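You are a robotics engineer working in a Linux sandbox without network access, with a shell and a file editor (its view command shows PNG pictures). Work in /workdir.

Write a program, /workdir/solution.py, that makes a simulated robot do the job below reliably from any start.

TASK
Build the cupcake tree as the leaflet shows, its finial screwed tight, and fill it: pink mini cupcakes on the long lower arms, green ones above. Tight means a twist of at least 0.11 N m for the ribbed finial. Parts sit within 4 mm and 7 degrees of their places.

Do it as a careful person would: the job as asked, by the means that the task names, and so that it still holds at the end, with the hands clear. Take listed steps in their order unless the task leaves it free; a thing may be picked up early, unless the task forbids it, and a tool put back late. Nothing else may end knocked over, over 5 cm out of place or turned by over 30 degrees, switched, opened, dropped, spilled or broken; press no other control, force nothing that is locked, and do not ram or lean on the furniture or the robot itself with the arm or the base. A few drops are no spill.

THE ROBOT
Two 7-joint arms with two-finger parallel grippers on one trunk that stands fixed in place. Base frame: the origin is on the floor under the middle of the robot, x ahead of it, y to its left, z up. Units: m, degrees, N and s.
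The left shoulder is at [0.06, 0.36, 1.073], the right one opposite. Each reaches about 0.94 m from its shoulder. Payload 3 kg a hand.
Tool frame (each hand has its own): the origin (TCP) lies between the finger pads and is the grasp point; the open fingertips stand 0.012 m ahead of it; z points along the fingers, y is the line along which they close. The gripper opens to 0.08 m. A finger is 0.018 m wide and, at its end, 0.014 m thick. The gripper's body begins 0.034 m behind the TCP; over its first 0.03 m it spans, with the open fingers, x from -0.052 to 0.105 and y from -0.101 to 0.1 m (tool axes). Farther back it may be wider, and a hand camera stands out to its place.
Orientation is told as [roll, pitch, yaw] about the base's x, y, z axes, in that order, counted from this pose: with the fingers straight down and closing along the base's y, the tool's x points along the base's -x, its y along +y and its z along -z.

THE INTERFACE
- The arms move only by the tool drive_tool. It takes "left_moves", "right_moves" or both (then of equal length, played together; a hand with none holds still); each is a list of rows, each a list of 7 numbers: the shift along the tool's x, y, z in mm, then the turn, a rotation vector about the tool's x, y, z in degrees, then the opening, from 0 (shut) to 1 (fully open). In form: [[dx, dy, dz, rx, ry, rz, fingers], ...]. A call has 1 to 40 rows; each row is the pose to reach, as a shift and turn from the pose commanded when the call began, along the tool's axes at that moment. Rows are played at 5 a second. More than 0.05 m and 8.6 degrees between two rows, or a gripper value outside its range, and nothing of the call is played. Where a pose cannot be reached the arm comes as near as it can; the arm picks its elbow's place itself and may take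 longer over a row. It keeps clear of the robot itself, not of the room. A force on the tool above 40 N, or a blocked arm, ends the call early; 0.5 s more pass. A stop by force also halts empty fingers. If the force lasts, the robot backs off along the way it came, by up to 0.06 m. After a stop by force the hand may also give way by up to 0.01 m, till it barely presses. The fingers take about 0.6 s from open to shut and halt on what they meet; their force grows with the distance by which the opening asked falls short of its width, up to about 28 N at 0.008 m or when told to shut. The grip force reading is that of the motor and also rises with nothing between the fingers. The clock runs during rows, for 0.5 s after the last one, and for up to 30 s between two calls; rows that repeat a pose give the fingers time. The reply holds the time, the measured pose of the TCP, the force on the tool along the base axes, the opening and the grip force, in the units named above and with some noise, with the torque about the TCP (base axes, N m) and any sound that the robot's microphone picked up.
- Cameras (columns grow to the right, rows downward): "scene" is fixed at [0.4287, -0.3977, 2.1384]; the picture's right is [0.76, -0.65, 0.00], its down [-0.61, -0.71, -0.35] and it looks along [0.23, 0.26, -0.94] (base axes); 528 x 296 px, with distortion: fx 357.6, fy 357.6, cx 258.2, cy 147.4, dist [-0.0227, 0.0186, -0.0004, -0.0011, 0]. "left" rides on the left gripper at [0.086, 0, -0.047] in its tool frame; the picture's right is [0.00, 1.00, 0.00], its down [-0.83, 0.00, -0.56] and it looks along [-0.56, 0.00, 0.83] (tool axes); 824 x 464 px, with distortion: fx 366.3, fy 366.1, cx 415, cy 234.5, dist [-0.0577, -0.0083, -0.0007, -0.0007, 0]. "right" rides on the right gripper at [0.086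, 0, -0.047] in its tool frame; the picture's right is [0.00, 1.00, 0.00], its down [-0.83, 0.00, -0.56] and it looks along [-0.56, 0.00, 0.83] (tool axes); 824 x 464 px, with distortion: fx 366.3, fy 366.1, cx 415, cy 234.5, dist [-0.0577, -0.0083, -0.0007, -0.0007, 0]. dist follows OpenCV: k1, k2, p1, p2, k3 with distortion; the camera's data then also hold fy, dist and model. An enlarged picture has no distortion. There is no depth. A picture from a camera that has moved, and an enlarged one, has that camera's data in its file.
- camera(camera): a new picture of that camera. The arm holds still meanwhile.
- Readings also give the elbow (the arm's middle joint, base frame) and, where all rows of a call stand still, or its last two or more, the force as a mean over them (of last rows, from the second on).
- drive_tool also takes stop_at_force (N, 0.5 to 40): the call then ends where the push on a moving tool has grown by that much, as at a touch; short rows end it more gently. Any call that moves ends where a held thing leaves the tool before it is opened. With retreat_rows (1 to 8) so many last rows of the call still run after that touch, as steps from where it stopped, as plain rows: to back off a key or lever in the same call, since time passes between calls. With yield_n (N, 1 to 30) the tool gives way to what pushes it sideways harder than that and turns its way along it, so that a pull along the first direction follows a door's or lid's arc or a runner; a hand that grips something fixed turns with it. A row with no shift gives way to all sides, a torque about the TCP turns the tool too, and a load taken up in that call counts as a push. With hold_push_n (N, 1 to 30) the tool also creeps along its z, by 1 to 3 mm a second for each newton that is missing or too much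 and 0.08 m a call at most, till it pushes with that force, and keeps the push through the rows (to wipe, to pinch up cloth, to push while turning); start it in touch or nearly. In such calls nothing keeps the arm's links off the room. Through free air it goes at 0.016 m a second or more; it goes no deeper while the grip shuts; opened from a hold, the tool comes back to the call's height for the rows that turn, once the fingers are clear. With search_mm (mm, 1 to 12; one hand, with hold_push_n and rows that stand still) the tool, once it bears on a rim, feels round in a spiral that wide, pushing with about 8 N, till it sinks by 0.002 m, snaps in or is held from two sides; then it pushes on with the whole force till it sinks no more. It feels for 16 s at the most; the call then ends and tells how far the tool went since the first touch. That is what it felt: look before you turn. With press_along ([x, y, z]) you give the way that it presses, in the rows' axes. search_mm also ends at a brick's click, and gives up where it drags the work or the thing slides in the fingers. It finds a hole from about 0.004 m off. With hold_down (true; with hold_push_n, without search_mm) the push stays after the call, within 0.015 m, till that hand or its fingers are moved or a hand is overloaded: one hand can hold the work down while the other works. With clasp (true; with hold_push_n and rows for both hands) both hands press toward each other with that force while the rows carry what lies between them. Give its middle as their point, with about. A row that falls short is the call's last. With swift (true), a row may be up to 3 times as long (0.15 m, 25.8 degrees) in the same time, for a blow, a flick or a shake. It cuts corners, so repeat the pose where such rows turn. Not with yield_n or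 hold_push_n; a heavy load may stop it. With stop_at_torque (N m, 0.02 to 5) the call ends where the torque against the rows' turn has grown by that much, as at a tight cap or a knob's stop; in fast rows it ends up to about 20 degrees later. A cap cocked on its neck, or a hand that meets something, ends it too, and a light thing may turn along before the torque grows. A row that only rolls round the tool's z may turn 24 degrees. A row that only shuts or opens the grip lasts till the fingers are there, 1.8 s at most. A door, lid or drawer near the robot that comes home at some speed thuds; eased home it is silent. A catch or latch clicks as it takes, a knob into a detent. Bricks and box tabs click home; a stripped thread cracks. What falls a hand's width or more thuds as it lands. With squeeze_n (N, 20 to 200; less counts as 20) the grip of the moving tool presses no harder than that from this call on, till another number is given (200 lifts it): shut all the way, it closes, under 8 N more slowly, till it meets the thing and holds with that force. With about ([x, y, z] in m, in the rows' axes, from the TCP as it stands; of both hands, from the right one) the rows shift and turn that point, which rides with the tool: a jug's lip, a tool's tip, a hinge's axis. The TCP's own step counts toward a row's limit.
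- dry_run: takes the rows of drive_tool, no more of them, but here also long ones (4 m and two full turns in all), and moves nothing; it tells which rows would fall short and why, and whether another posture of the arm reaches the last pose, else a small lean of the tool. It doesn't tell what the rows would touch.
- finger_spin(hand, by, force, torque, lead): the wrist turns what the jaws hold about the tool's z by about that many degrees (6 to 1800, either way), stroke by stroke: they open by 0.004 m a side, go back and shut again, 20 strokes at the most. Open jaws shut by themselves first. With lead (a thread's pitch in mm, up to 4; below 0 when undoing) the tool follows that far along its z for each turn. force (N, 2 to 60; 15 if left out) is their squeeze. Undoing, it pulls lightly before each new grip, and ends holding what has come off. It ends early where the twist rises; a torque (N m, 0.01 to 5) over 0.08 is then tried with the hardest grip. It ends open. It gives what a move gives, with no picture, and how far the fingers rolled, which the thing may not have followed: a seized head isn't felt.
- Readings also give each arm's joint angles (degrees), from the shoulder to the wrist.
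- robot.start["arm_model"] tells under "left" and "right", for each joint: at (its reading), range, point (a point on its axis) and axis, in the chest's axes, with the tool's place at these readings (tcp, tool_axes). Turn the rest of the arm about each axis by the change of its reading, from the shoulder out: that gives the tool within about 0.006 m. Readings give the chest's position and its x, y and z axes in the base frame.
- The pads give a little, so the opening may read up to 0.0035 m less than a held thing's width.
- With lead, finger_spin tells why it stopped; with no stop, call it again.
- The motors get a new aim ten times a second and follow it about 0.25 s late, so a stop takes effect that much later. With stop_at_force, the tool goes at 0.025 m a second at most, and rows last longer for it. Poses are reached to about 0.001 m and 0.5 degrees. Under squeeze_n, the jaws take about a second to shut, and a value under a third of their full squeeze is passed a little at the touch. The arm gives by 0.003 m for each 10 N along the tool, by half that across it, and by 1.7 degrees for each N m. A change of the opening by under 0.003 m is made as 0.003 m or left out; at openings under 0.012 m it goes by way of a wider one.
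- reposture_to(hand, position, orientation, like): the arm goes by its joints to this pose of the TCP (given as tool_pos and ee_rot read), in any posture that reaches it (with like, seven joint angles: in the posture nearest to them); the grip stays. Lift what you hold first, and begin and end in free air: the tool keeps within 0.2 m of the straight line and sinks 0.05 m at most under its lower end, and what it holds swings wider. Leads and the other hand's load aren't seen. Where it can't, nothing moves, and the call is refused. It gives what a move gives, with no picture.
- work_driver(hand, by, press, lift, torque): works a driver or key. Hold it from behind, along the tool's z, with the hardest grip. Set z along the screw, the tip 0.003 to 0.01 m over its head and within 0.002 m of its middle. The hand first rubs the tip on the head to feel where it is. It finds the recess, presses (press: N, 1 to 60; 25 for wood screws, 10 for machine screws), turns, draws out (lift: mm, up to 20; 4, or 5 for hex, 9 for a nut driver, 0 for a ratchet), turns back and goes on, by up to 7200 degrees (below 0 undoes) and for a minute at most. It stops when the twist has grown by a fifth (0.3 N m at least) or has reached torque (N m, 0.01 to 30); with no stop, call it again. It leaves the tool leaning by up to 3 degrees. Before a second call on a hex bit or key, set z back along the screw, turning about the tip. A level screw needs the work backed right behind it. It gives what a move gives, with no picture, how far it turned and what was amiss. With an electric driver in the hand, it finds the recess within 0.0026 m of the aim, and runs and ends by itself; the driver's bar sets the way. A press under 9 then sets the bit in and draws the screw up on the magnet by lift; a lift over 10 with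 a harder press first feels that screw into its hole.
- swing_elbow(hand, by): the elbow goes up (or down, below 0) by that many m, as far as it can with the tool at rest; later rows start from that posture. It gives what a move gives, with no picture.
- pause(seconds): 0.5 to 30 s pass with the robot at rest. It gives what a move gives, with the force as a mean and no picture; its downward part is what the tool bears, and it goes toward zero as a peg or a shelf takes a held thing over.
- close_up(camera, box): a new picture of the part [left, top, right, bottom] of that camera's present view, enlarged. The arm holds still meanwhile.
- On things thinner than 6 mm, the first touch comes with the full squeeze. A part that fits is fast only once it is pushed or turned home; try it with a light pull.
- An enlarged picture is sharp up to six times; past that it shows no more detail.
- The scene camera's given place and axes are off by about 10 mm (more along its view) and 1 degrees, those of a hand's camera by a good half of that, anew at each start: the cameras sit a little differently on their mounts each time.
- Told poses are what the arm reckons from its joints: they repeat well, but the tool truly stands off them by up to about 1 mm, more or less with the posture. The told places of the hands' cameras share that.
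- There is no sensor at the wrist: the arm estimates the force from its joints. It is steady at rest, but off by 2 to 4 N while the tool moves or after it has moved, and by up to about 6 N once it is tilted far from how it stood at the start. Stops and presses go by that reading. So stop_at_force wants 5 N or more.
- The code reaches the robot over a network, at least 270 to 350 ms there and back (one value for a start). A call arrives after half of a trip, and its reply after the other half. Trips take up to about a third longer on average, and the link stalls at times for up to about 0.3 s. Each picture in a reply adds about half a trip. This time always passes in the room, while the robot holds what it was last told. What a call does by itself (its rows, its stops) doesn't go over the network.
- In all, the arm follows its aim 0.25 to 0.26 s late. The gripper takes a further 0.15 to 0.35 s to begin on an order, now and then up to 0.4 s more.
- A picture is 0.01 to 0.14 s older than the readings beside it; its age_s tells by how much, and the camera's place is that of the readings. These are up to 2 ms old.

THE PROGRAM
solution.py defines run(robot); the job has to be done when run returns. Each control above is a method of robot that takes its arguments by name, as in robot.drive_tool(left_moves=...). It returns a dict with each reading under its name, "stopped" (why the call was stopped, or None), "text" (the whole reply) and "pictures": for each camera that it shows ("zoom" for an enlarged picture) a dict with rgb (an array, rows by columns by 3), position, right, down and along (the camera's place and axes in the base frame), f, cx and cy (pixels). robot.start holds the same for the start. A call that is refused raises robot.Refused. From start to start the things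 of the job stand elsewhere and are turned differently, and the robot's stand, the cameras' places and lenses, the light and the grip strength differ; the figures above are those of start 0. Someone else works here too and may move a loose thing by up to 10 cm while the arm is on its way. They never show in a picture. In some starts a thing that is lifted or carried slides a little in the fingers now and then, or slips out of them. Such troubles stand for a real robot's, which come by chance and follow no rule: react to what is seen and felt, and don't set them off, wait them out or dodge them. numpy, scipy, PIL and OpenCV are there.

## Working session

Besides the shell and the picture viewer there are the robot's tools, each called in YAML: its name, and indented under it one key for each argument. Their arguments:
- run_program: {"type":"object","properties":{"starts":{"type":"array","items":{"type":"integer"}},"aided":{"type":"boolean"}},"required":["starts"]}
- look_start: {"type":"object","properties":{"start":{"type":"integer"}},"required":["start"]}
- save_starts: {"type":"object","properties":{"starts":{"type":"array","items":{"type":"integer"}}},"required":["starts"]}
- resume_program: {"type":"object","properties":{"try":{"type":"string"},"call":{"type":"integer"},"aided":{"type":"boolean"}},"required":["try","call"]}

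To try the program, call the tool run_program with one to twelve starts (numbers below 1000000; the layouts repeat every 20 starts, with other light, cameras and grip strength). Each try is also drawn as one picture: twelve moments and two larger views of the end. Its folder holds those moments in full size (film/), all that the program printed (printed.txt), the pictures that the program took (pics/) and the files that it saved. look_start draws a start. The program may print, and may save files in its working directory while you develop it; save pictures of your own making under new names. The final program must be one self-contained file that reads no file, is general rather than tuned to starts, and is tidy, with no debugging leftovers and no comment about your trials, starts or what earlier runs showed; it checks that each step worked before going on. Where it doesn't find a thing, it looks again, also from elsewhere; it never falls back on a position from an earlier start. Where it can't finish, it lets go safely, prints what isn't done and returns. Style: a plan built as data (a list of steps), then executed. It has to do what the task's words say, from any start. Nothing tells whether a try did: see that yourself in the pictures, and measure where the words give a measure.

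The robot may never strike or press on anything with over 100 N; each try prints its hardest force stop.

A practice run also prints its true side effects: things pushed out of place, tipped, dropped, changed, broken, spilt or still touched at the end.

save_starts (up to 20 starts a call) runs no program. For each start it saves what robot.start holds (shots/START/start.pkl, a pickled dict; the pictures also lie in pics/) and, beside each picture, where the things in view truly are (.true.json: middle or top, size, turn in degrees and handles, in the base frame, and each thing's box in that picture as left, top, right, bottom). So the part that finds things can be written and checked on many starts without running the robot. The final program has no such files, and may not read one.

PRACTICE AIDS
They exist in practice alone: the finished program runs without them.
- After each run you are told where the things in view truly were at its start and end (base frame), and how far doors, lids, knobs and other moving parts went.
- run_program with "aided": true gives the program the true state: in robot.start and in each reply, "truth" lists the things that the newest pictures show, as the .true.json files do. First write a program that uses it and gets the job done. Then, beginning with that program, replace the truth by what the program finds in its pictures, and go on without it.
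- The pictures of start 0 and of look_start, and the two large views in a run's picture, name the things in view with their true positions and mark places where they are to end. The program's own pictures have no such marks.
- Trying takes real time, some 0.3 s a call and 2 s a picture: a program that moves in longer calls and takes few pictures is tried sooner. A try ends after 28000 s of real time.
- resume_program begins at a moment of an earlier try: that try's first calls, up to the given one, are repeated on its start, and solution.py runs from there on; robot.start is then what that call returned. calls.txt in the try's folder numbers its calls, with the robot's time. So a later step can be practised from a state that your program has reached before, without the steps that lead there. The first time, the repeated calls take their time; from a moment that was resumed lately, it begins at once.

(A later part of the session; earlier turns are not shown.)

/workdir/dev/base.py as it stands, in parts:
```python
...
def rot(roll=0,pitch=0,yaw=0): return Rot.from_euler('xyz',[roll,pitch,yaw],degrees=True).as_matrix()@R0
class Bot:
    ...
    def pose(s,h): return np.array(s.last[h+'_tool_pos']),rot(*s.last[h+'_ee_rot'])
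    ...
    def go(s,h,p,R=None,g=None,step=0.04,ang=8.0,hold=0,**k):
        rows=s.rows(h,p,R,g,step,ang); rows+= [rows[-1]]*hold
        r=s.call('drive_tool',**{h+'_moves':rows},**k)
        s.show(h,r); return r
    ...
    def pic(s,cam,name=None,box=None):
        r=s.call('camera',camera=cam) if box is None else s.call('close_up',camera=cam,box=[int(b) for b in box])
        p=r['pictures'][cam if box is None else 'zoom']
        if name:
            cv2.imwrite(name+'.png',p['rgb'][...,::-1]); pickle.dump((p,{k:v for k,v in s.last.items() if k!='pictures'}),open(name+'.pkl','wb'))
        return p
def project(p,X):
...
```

run_program:
  starts: [0]
  aided: true

```text
start 0: the program ran to its end; ended at 5 s after 5 calls; force stops 0; side effects: none; picture: runs/003_start0/film.png
truly, at the start (base frame, m): cupcake tree foot middle [0.795, -0.05, 0.77], turned -60.0 degrees; six-sided post middle [0.855, -0.21, 0.858], turned -90.0 degrees; arm hub middle [0.655, -0.19, 0.79], turned -90.0 degrees; long cup arm middle [0.71, 0.322, 0.778], turned 0.0 degrees; pink mini cupcake middle [0.655, -0.272, 0.774], turned -90.0 degrees; long cup arm middle [0.71, 0.214, 0.778], turned 0.0 degrees; pink mini cupcake middle [0.655, -0.347, 0.774], turned -90.0 degrees; long cup arm middle [0.71, 0.106, 0.778], turned 0.0 degrees; pink mini cupcake middle [0.655, -0.422, 0.774], turned -90.0 degrees; arm hub middle [0.743, -0.19, 0.79], turned -90.0 degrees; short cup arm middle [0.69, 0.268, 0.778], turned 0.0 degrees; green mini cupcake middle [0.73, -0.272, 0.774], turned -90.0 degrees; short cup arm middle [0.69, 0.16, 0.778], turned 0.0 degrees; green mini cupcake middle [0.73, -0.347, 0.774], turned -90.0 degrees; short cup arm middle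 [0.69, 0.052, 0.778], turned 0.0 degrees; green mini cupcake middle [0.73, -0.422, 0.774], turned -90.0 degrees
truly, at the end (base frame, m): cupcake tree foot middle [0.795, -0.05, 0.77], turned -60.0 degrees; six-sided post middle [0.855, -0.21, 0.858], turned -90.0 degrees; arm hub middle [0.655, -0.19, 0.79], turned -90.0 degrees; long cup arm middle [0.71, 0.322, 0.778], turned 0.0 degrees; pink mini cupcake middle [0.655, -0.272, 0.774], turned -90.0 degrees; long cup arm middle [0.71, 0.214, 0.778], turned 0.0 degrees; pink mini cupcake middle [0.655, -0.347, 0.774], turned -90.0 degrees; long cup arm middle [0.71, 0.106, 0.778], turned 0.0 degrees; pink mini cupcake middle [0.655, -0.422, 0.774], turned -90.0 degrees; arm hub middle [0.743, -0.19, 0.79], turned -90.0 degrees; short cup arm middle [0.69, 0.268, 0.778], turned 0.0 degrees; green mini cupcake middle [0.73, -0.272, 0.774], turned -90.0 degrees; short cup arm middle [0.69, 0.16, 0.778], turned 0.0 degrees; green mini cupcake middle [0.73, -0.347, 0.774], turned -90.0 degrees; short cup arm middle [0.69, 0.052, 0.778], turned 0.0 degrees; green mini cupcake middle [0.73, -0.422, 0.774], turned -90.0 degrees
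ok__', '__weakref__', '_answer', '_n', 'start']
t 1.7 left [0.7198, 0.1997, 1.0807] [0.0, -25.1, -0.1] F [-0.2, -0.9, 1.9] M [-0.17, 0.12, 0.02] w 0.0799 0.0 J [14.9, 11.6, -0.6, 110.2, -10.4, 34.2, 21.6] STOP None [] 
time_s: 1.7
left_tool_pos: [0.7198, 0.1997, 1.0807]
left_ee_rot: [0.0, -25.1, -0.1]
left_force: [-0.2, -0.9, 1.9]
left_moment: [-0.17, 0.12, 0.02]
left_gripper_width: 0.0799
left_gripper_force: 0.0
left_joint angles: [14.9, 11.6, -0.6, 110.2, -10.4, 34.2, 21.6]
left_elbow: [0.2001, 0.3241, 1.3658]
right_tool_pos: [0.4768, -0.2504, 1.0979]
right_ee_rot: [0.0, 0.1, 0.0]
right_force: [0.2, 0.3, 0.0]
right_moment: [-0.05, 0.0, 0.05]
right_gripper_width: 0.0799
right_gripper_force: 0.0
right_joint angles: [6.6, -21.5, 7.4, 137.1, 3.0, 64.4, 12.2]
right_elbow: [0.0189, -0.3539, 1.3968]
left joints allow a turn about the tool's z of: [240.0, -100.0]
chest position: [-0.0003, -0.0001, 1.073]
chest axes: [[1.0, 0.0, 0.0001], [0.0, 1.0, 0.0], [-0.0001, 0.0, 1.0]]
{'position': array([0.6228, 0.1997, 1.0868]), 'right': array([3.1e-03, 1.0e+00, 3.0e-04]), 'down': array([ 0.5088, -0.0018,  0.8609]), 'along': array([ 0.8609, -0.0026, -0.5088]), 'f': 366.3, 'cx': 415.0, 'cy': 234.5, 'fy': 366.1, 'dist': array([-0.0577, -0.0083, -0.0007, -0.0007,  0.    ]), 'model': 'radial', 'age_s': 0.04}
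t 3.8 left [0.7796, 0.2507, 1.0493] [-0.1, -24.8, 10.1] F [-2.1, -1.7, 1.3] M [-0.05, -0.11, 0.09] w 0.0799 0.1 J [13.3, 22.2, -4.1, 99.4, -11.3, 35.6, 27.7] STOP None [] 
{'position': array([0.6839, 0.2333, 1.0559]), 'right': array([-1.713e-01,  9.852e-01,  3.000e-04]), 'down': array([0.5072, 0.0879, 0.8574]), 'along': array([ 0.8446,  0.147 , -0.5146]), 'f': 729.5, 'cx': 417.6, 'cy': 233.7, 'age_s': 0.046} (460, 824, 3)
time_s: 3.8
left_tool_pos: [0.7796, 0.2507, 1.0493]
left_ee_rot: [-0.1, -24.8, 10.1]
left_force: [-2.1, -1.7, 1.3]
left_moment: [-0.05, -0.11, 0.09]
left_gripper_width: 0.0799
left_gripper_force: 0.1
left_joint angles: [13.3, 22.2, -4.1, 99.4, -11.3, 35.6, 27.7]
left_elbow: [0.2519, 0.321, 1.335]
right_tool_pos: [0.4768, -0.2505, 1.0979]
right_ee_rot: [0.0, 0.1, 0.0]
right_force: [0.4, 0.3, -0.2]
right_moment: [0.03, 0.02, 0.06]
right_gripper_width: 0.0799
right_gripper_force: 0.0
right_joint angles: [6.6, -21.5, 7.4, 137.1, 3.0, 64.4, 12.2]
right_elbow: [0.0189, -0.3539, 1.3968]
left joints allow a turn about the tool's z of: [250.0, -130.0]
chest position: [-0.0003, -0.0001, 1.073]
chest axes: [[1.0, 0.0, 0.0002], [0.0, 1.0, 0.0], [-0.0002, 0.0, 1.0]]
```

```bash
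cd /workdir; ls -R runs/003_start0 | head -50; cat runs/003_start0/calls.txt; head -c 1500 runs/003_start0/printed.txt; python3 -c "
from PIL import Image
for n in ('leaf','leaf2','leaf2z'):
    Image.open(f'runs/003_start0/{n}.png').rotate(180).resize((1648,928),Image.LANCZOS).save(f'pics/{n}.png')
"
```

```text
runs/003_start0:
calls.txt
film
film.png
leaf.pkl
leaf.png
leaf2.pkl
leaf2.png
leaf2z.pkl
leaf2z.png
pics
printed.txt
solution.py

runs/003_start0/film:
00_0s.png
01_0s.png
02_0s.png
03_0s.png
04_0s.png
05_0s.png
06_5s.png
07_5s.png
08_5s.png
09_5s.png
10_5s.png
11_5s.png

runs/003_start0/pics:
000_left.json
000_left.png
000_right.json
000_right.png
000_scene.json
000_scene.png
002_left.json
002_left.png
004_left.json
004_left.png
005_zoom.json
005_zoom.png
1 1.7 s drive_tool
2 2.2 s camera
3 3.8 s drive_tool
4 4.2 s camera
5 4.8 s close_up
['Refused', '__class__', '__delattr__', '__dict__', '__dir__', '__doc__', '__eq__', '__firstlineno__', '__format__', '__ge__', '__getattr__', '__getattribute__', '__getstate__', '__gt__', '__hash__', '__init__', '__init_subclass__', '__le__', '__lt__', '__module__', '__ne__', '__new__', '__reduce__', '__reduce_ex__', '__repr__', '__setattr__', '__sizeof__', '__static_attributes__', '__str__', '__subclasshook__', '__weakref__', '_answer', '_n', 'start']
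t 1.7 left [0.7198, 0.1997, 1.0807] [0.0, -25.1, -0.1] F [-0.2, -0.9, 1.9] M [-0.17, 0.12, 0.02] w 0.0799 0.0 J [14.9, 11.6, -0.6, 110.2, -10.4, 34.2, 21.6] STOP None [] 
time_s: 1.7
left_tool_pos: [0.7198, 0.1997, 1.0807]
left_ee_rot: [0.0, -25.1, -0.1]
left_force: [-0.2, -0.9, 1.9]
left_moment: [-0.17, 0.12, 0.02]
left_gripper_width: 0.0799
left_gripper_force: 0.0
left_joint angles: [14.9, 11.6, -0.6, 110.2, -10.4, 34.2, 21.6]
left_elbow: [0.2001, 0.3241, 1.3658]
right_tool_pos: [0.4768, -0.2504, 1.0979]
right_ee_rot: [0.0, 0.1, 0.0]
right_force: [0.2, 0.3, 0.0]
right_moment: [-0.05, 0.0, 0.05]
right_gripper_width: 0.0799
right_gripper_force: 0.0
right_joint angles: [6.6, -21.5, 7.4, 137.1, 3.0, 64.4, 12.2]
right_elbow: [0.0189, -0.3539, 1.3968]
left joints allow a turn about the tool's z of: [240.0, -100.0]
chest position: [-0.0003, -0.0001, 1.073]
chest axes: [[1.0, 0.0, 0.0001], [0.0, 1.0, 0.0], [-0.0001, 0.0, 1.0]]
{'position': array([0.6228, 0.1997, 1.0868]), 'right': array([3.1e-03, 1.0e+00, 3.0e-04]), 'down': array([ 0
```

View /workdir/pics/leaf2.png

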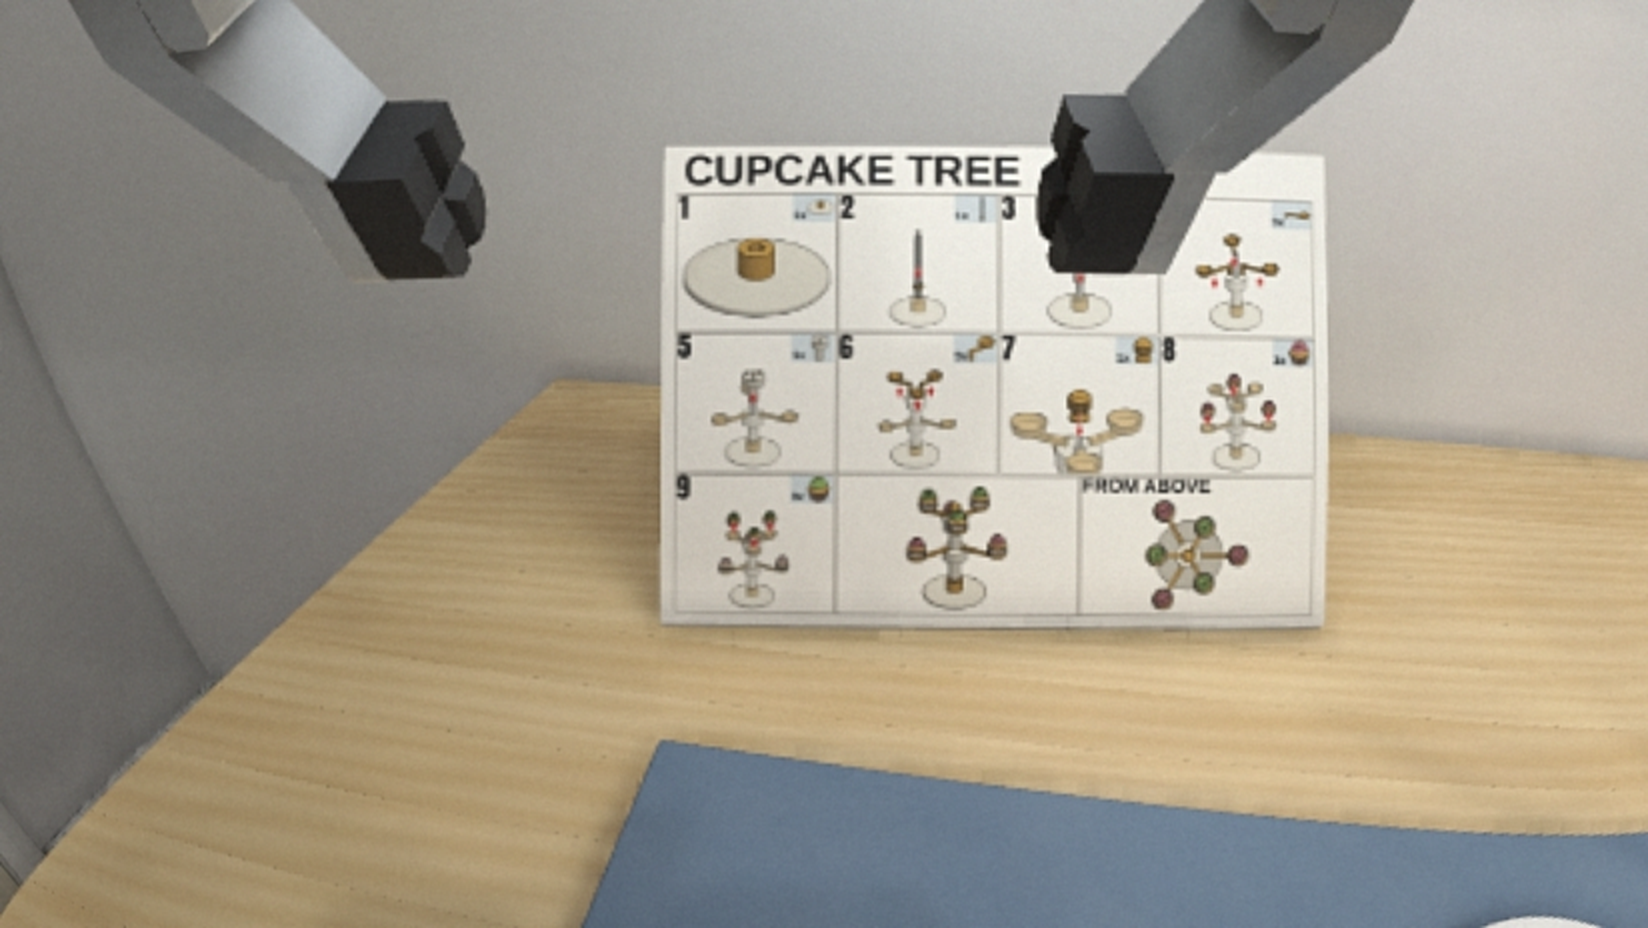

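```bash
cd /workdir; cat >> dev/base.py <<'E'
def zoomat(b,cam,X,half,name):
    pos,R=b.pose(cam)
    ax=np.array([[0,1,0],[-0.8283,0,-0.5603],[-0.5603,0,0.8283]])@R.T
    p=dict(b.r.start['pictures'][cam]); p.update(position=pos+R@np.array([0.086,0,-0.047]),right=ax[0],down=ax[1],along=ax[2])
    u,v=project(p,X)[0]
    w=max(70,366*half/np.dot(np.array(X)-p['position'],p['along'])); h=w*464/824
    u=np.clip(u,w,824-w); v=np.clip(v,h,464-h)
    return b.pic(cam,name,[u-w,v-h,u+w,v+h])
E
cat > dev/e1.py <<'E'
def run(robot):
    b=Bot(robot)
    b.go('left',[0.78,0.25,1.07],rot(0,-32,10))
    b.pic('left','leafA')
    for i,bx in enumerate([[150,110,330,212],[320,110,500,212],[150,40,330,142],[320,40,500,142],[150,180,330,282],[320,180,500,282]]):
        b.pic('left',f'leafz{i}',bx)
    # arms from the robot's side, from above and from the side
    b.go('left',[0.62,0.16,0.92],rot(0,0,0))
    b.pic('left','arms_a'); zoomat(b,'left',[0.69,0.16,0.78],0.08,'arms_az')
    b.go('left',[0.70,0.16,0.93],rot(0,20,0))
    b.pic('left','arms_b'); zoomat(b,'left',[0.69,0.16,0.78],0.08,'arms_bz')
    b.go('left',[0.70,0.44,0.95],rot(0,0,-90))
    b.go('left',[0.70,0.44,0.83],rot(0,-25,-90))
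    b.pic('left','arms_c'); zoomat(b,'left',[0.70,0.322,0.78],0.08,'arms_cz')
    b.go('left',[0.6,0.4,1.05],rot(0,0,0))
    b.go('right',[0.72,-0.05,0.92],rot(0,0,0))
    b.pic('right','foot_a'); zoomat(b,'right',[0.795,-0.05,0.78],0.04,'foot_az')
    b.go('right',[0.65,-0.19,0.95],rot(0,0,0))
    b.pic('right','hub_a'); zoomat(b,'right',[0.655,-0.19,0.81],0.06,'hub_az');zoomat(b,'right',[0.743,-0.19,0.81],0.06,'hub_bz')
    zoomat(b,'right',[0.855,-0.21,0.77],0.05,'post_az')
    b.go('right',[0.56,-0.19,0.85],rot(0,-25,0))
    b.pic('right','hub_c'); zoomat(b,'right',[0.655,-0.19,0.79],0.09,'hub_cz')
    zoomat(b,'right',[0.655,-0.272,0.775],0.05,'cake_cz')
    b.go('right',[0.65,-0.3,1.05],rot(0,-25,0))
    b.go('right',[0.72,-0.25,1.02],rot(0,-25,0))
    b.pic('right','post_b'); zoomat(b,'right',[0.855,-0.21,0.95],0.03,'post_bz')
    b.go('right',[0.72,-0.3,0.92],rot(0,0,0))
    b.pic('right','fin_a'); zoomat(b,'right',[0.80,-0.3,0.77],0.04,'fin_az')
    b.go('right',[0.80,-0.42,0.92],rot(0,0,70))
    b.go('right',[0.81,-0.38,0.83],rot(0,-20,70))
    b.pic('right','fin_b'); zoomat(b,'right',[0.80,-0.3,0.77],0.04,'fin_bz'); zoomat(b,'right',[0.855,-0.21,0.77],0.04,'post_cz')
E
cat dev/base.py dev/e1.py > solution.py
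```

```text
(no output)
```

run_program:
  starts: [1]
  aided: true

```text
start 1: the program ran to its end; ended at 48 s after 43 calls; force stops 0; side effects: none; picture: runs/004_start1/film.png
truly, at the start (base frame, m): cupcake tree foot middle [0.795, -0.05, 0.77], turned -60.0 degrees; six-sided post middle [0.855, -0.21, 0.858], turned -90.0 degrees; arm hub middle [0.655, -0.19, 0.79], turned -90.0 degrees; long cup arm middle [0.71, 0.322, 0.778], turned 0.0 degrees; pink mini cupcake middle [0.655, -0.272, 0.774], turned -90.0 degrees; long cup arm middle [0.71, 0.214, 0.778], turned 0.0 degrees; pink mini cupcake middle [0.655, -0.347, 0.774], turned -90.0 degrees; long cup arm middle [0.71, 0.106, 0.778], turned 0.0 degrees; pink mini cupcake middle [0.655, -0.422, 0.774], turned -90.0 degrees; arm hub middle [0.743, -0.19, 0.79], turned -90.0 degrees; short cup arm middle [0.69, 0.268, 0.778], turned 0.0 degrees; green mini cupcake middle [0.73, -0.272, 0.774], turned -90.0 degrees; short cup arm middle [0.69, 0.16, 0.778], turned 0.0 degrees; green mini cupcake middle [0.73, -0.347, 0.774], turned -90.0 degrees; short cup arm middle [0.69, 0.052, 0.778], turned 0.0 degrees; green mini cupcake middle [0.73, -0.422, 0.774], turned -90.0 degrees
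truly, at the end (base frame, m): cupcake tree foot middle [0.795, -0.05, 0.77], turned -60.0 degrees; six-sided post middle [0.855, -0.21, 0.858], turned -90.0 degrees; arm hub middle [0.655, -0.19, 0.79], turned -90.0 degrees; long cup arm middle [0.71, 0.322, 0.778], turned 0.0 degrees; pink mini cupcake middle [0.655, -0.272, 0.774], turned -90.0 degrees; long cup arm middle [0.71, 0.214, 0.778], turned 0.0 degrees; pink mini cupcake middle [0.655, -0.347, 0.774], turned -90.0 degrees; long cup arm middle [0.71, 0.106, 0.778], turned 0.0 degrees; pink mini cupcake middle [0.655, -0.422, 0.774], turned -90.0 degrees; arm hub middle [0.743, -0.19, 0.79], turned -90.0 degrees; short cup arm middle [0.69, 0.268, 0.778], turned 0.0 degrees; green mini cupcake middle [0.73, -0.272, 0.774], turned -90.0 degrees; short cup arm middle [0.69, 0.16, 0.778], turned 0.0 degrees; green mini cupcake middle [0.73, -0.347, 0.774], turned -90.0 degrees; short cup arm middle [0.69, 0.052, 0.778], turned 0.0 degrees; green mini cupcake middle [0.73, -0.422, 0.774], turned -90.0 degrees
t 2.1 left [0.78, 0.2509, 1.0696] [0.1, -32.0, 10.1] F [-1.6, 0.1, -0.4] M [-0.03, -0.28, -0.1] w 0.08 0.0 J [14.6, 19.3, -5.8, 103.4, -18.1, 28.3, 33.5] STOP None [] 
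t 8.2 left [0.6192, 0.1592, 0.9205] [0.1, 0.1, 0.0] F [0.0, -2.5, 0.7] M [0.3, -0.02, -0.12] w 0.08 0.2 J [14.6, 18.9, 5.3, 117.0, -2.6, 44.4, 21.5] STOP None [] 
t 10.9 left [0.7008, 0.1602, 0.9302] [-0.5, 19.8, -0.2] F [-2.4, -2.7, 0.1] M [0.23, -0.19, -0.05] w 0.08 0.1 J [11.6, 42.7, 5.9, 73.8, 2.0, 82.6, 15.9] STOP None [] 
t 15.5 left [0.6998, 0.4392, 0.9514] [0.1, 0.5, -90.3] F [-0.6, -1.2, 1.3] M [0.1, -0.05, 0.01] w 0.08 0.0 J [-18.8, 24.3, 13.1, 104.2, -7.4, 52.1, -92.7] STOP None [] 
t 17.3 left [0.6996, 0.4405, 0.8301] [0.0, -25.1, -89.7] F [-0.9, -1.2, -0.7] M [-0.06, -0.13, 0.04] w 0.08 0.0 J [-32.0, 40.8, 22.4, 100.6, 13.4, 47.7, -113.3] STOP None [] 
t 21.8 left [0.6003, 0.4005, 1.0495] [-0.1, -0.1, 0.0] F [0.3, -0.9, -1.2] M [0.03, -0.07, -0.06] w 0.08 0.1 J [-14.4, 0.2, 10.1, 121.6, 0.1, 58.1, -4.3] STOP None [] 
t 24.6 right [0.7192, -0.0498, 0.9204] [-0.1, 0.1, -0.1] F [-1.2, -0.4, 0.7] M [0.03, 0.02, -0.1] w 0.08 0.0 J [18.4, 41.6, 9.1, 80.0, -7.2, 59.1, 29.0] STOP None [] 
t 27.4 right [0.6502, -0.19, 0.9497] [0.1, -0.2, -0.1] F [-1.9, -0.8, -0.2] M [0.16, 0.01, -0.09] w 0.08 0.0 J [8.0, 19.2, 8.5, 111.8, -3.6, 49.0, 18.5] STOP None [] 
t 31.6 right [0.5603, -0.191, 0.8504] [0.1, -25.0, 0.1] F [0.1, -1.5, 0.5] M [0.0, 0.2, 0.06] w 0.08 0.0 J [43.1, 20.1, -30.3, 141.1, -49.1, -4.4, 66.1] STOP None [] 
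t 35.8 right [0.6504, -0.2993, 1.0497] [0.0, -24.8, 0.2] F [0.2, -1.0, 0.7] M [-0.11, 0.17, -0.21] w 0.08 0.0 J [7.6, 0.0, -1.6, 130.7, -5.6, 24.8, 10.3] STOP None [] 
t 37.2 right [0.7209, -0.2499, 1.0196] [-0.2, -24.9, 0.1] F [-1.1, -0.5, 1.4] M [-0.07, 0.06, -0.08] w 0.08 0.0 J [10.4, 14.5, -0.8, 116.0, -9.5, 25.3, 17.3] STOP None [] 
t 40.2 right [0.7201, -0.3, 0.9198] [0.0, -0.2, -0.1] F [-0.3, -1.1, 0.0] M [0.09, 0.11, -0.11] w 0.08 0.1 J [4.0, 29.2, 1.3, 100.6, -0.9, 50.1, 5.9] STOP None [] 
t 44.1 right [0.7994, -0.4203, 0.9205] [0.1, -0.2, 70.3] F [-0.9, -0.3, 0.9] M [-0.02, 0.06, -0.09] w 0.08 0.0 J [-12.7, 44.6, 11.2, 75.2, -8.7, 61.1, -70.7] STOP None [] 
t 45.8 right [0.8113, -0.3804, 0.8304] [-0.2, -19.8, 69.8] F [-0.4, -1.6, 0.1] M [0.03, 0.02, -0.19] w 0.08 0.0 J [-20.5, 53.3, 21.0, 79.2, 3.6, 44.9, -80.4] STOP None []
```

```bash
cd /workdir; cat > dev/mont.py <<'E'
import sys
from PIL import Image, ImageDraw
def mont(files,out,cols=2,rot=True,W=824,H=464):
    rows=(len(files)+cols-1)//cols
    im=Image.new('RGB',(W*cols,H*rows))
    for i,f in enumerate(files):
        a=Image.open(f).convert('RGB')
        if rot: a=a.rotate(180)
        a=a.resize((W,H),Image.LANCZOS)
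        ImageDraw.Draw(a).text((4,4),f.split('/')[-1],fill=(255,0,0))
        im.paste(a,((i%cols)*W,(i//cols)*H))
    im.save(out)
if __name__=='__main__':
    d=sys.argv[1]; mont([f'{d}/{n}.png' for n in sys.argv[3:]],'pics/'+sys.argv[2]+'.png')
E
python3 dev/mont.py runs/004_start1 m1 leafz1 leafz0 leafz3 leafz2 leafz5 leafz4; python3 dev/mont.py runs/004_start1 m2 arms_a arms_az arms_b arms_bz arms_c arms_cz;  python3 dev/mont.py runs/004_start1 m3 foot_az hub_az hub_bz post_az hub_c hub_cz; python3 dev/mont.py runs/004_start1 m4 cake_cz post_bz fin_az fin_b fin_bz post_cz
```

```text
(no output)
```

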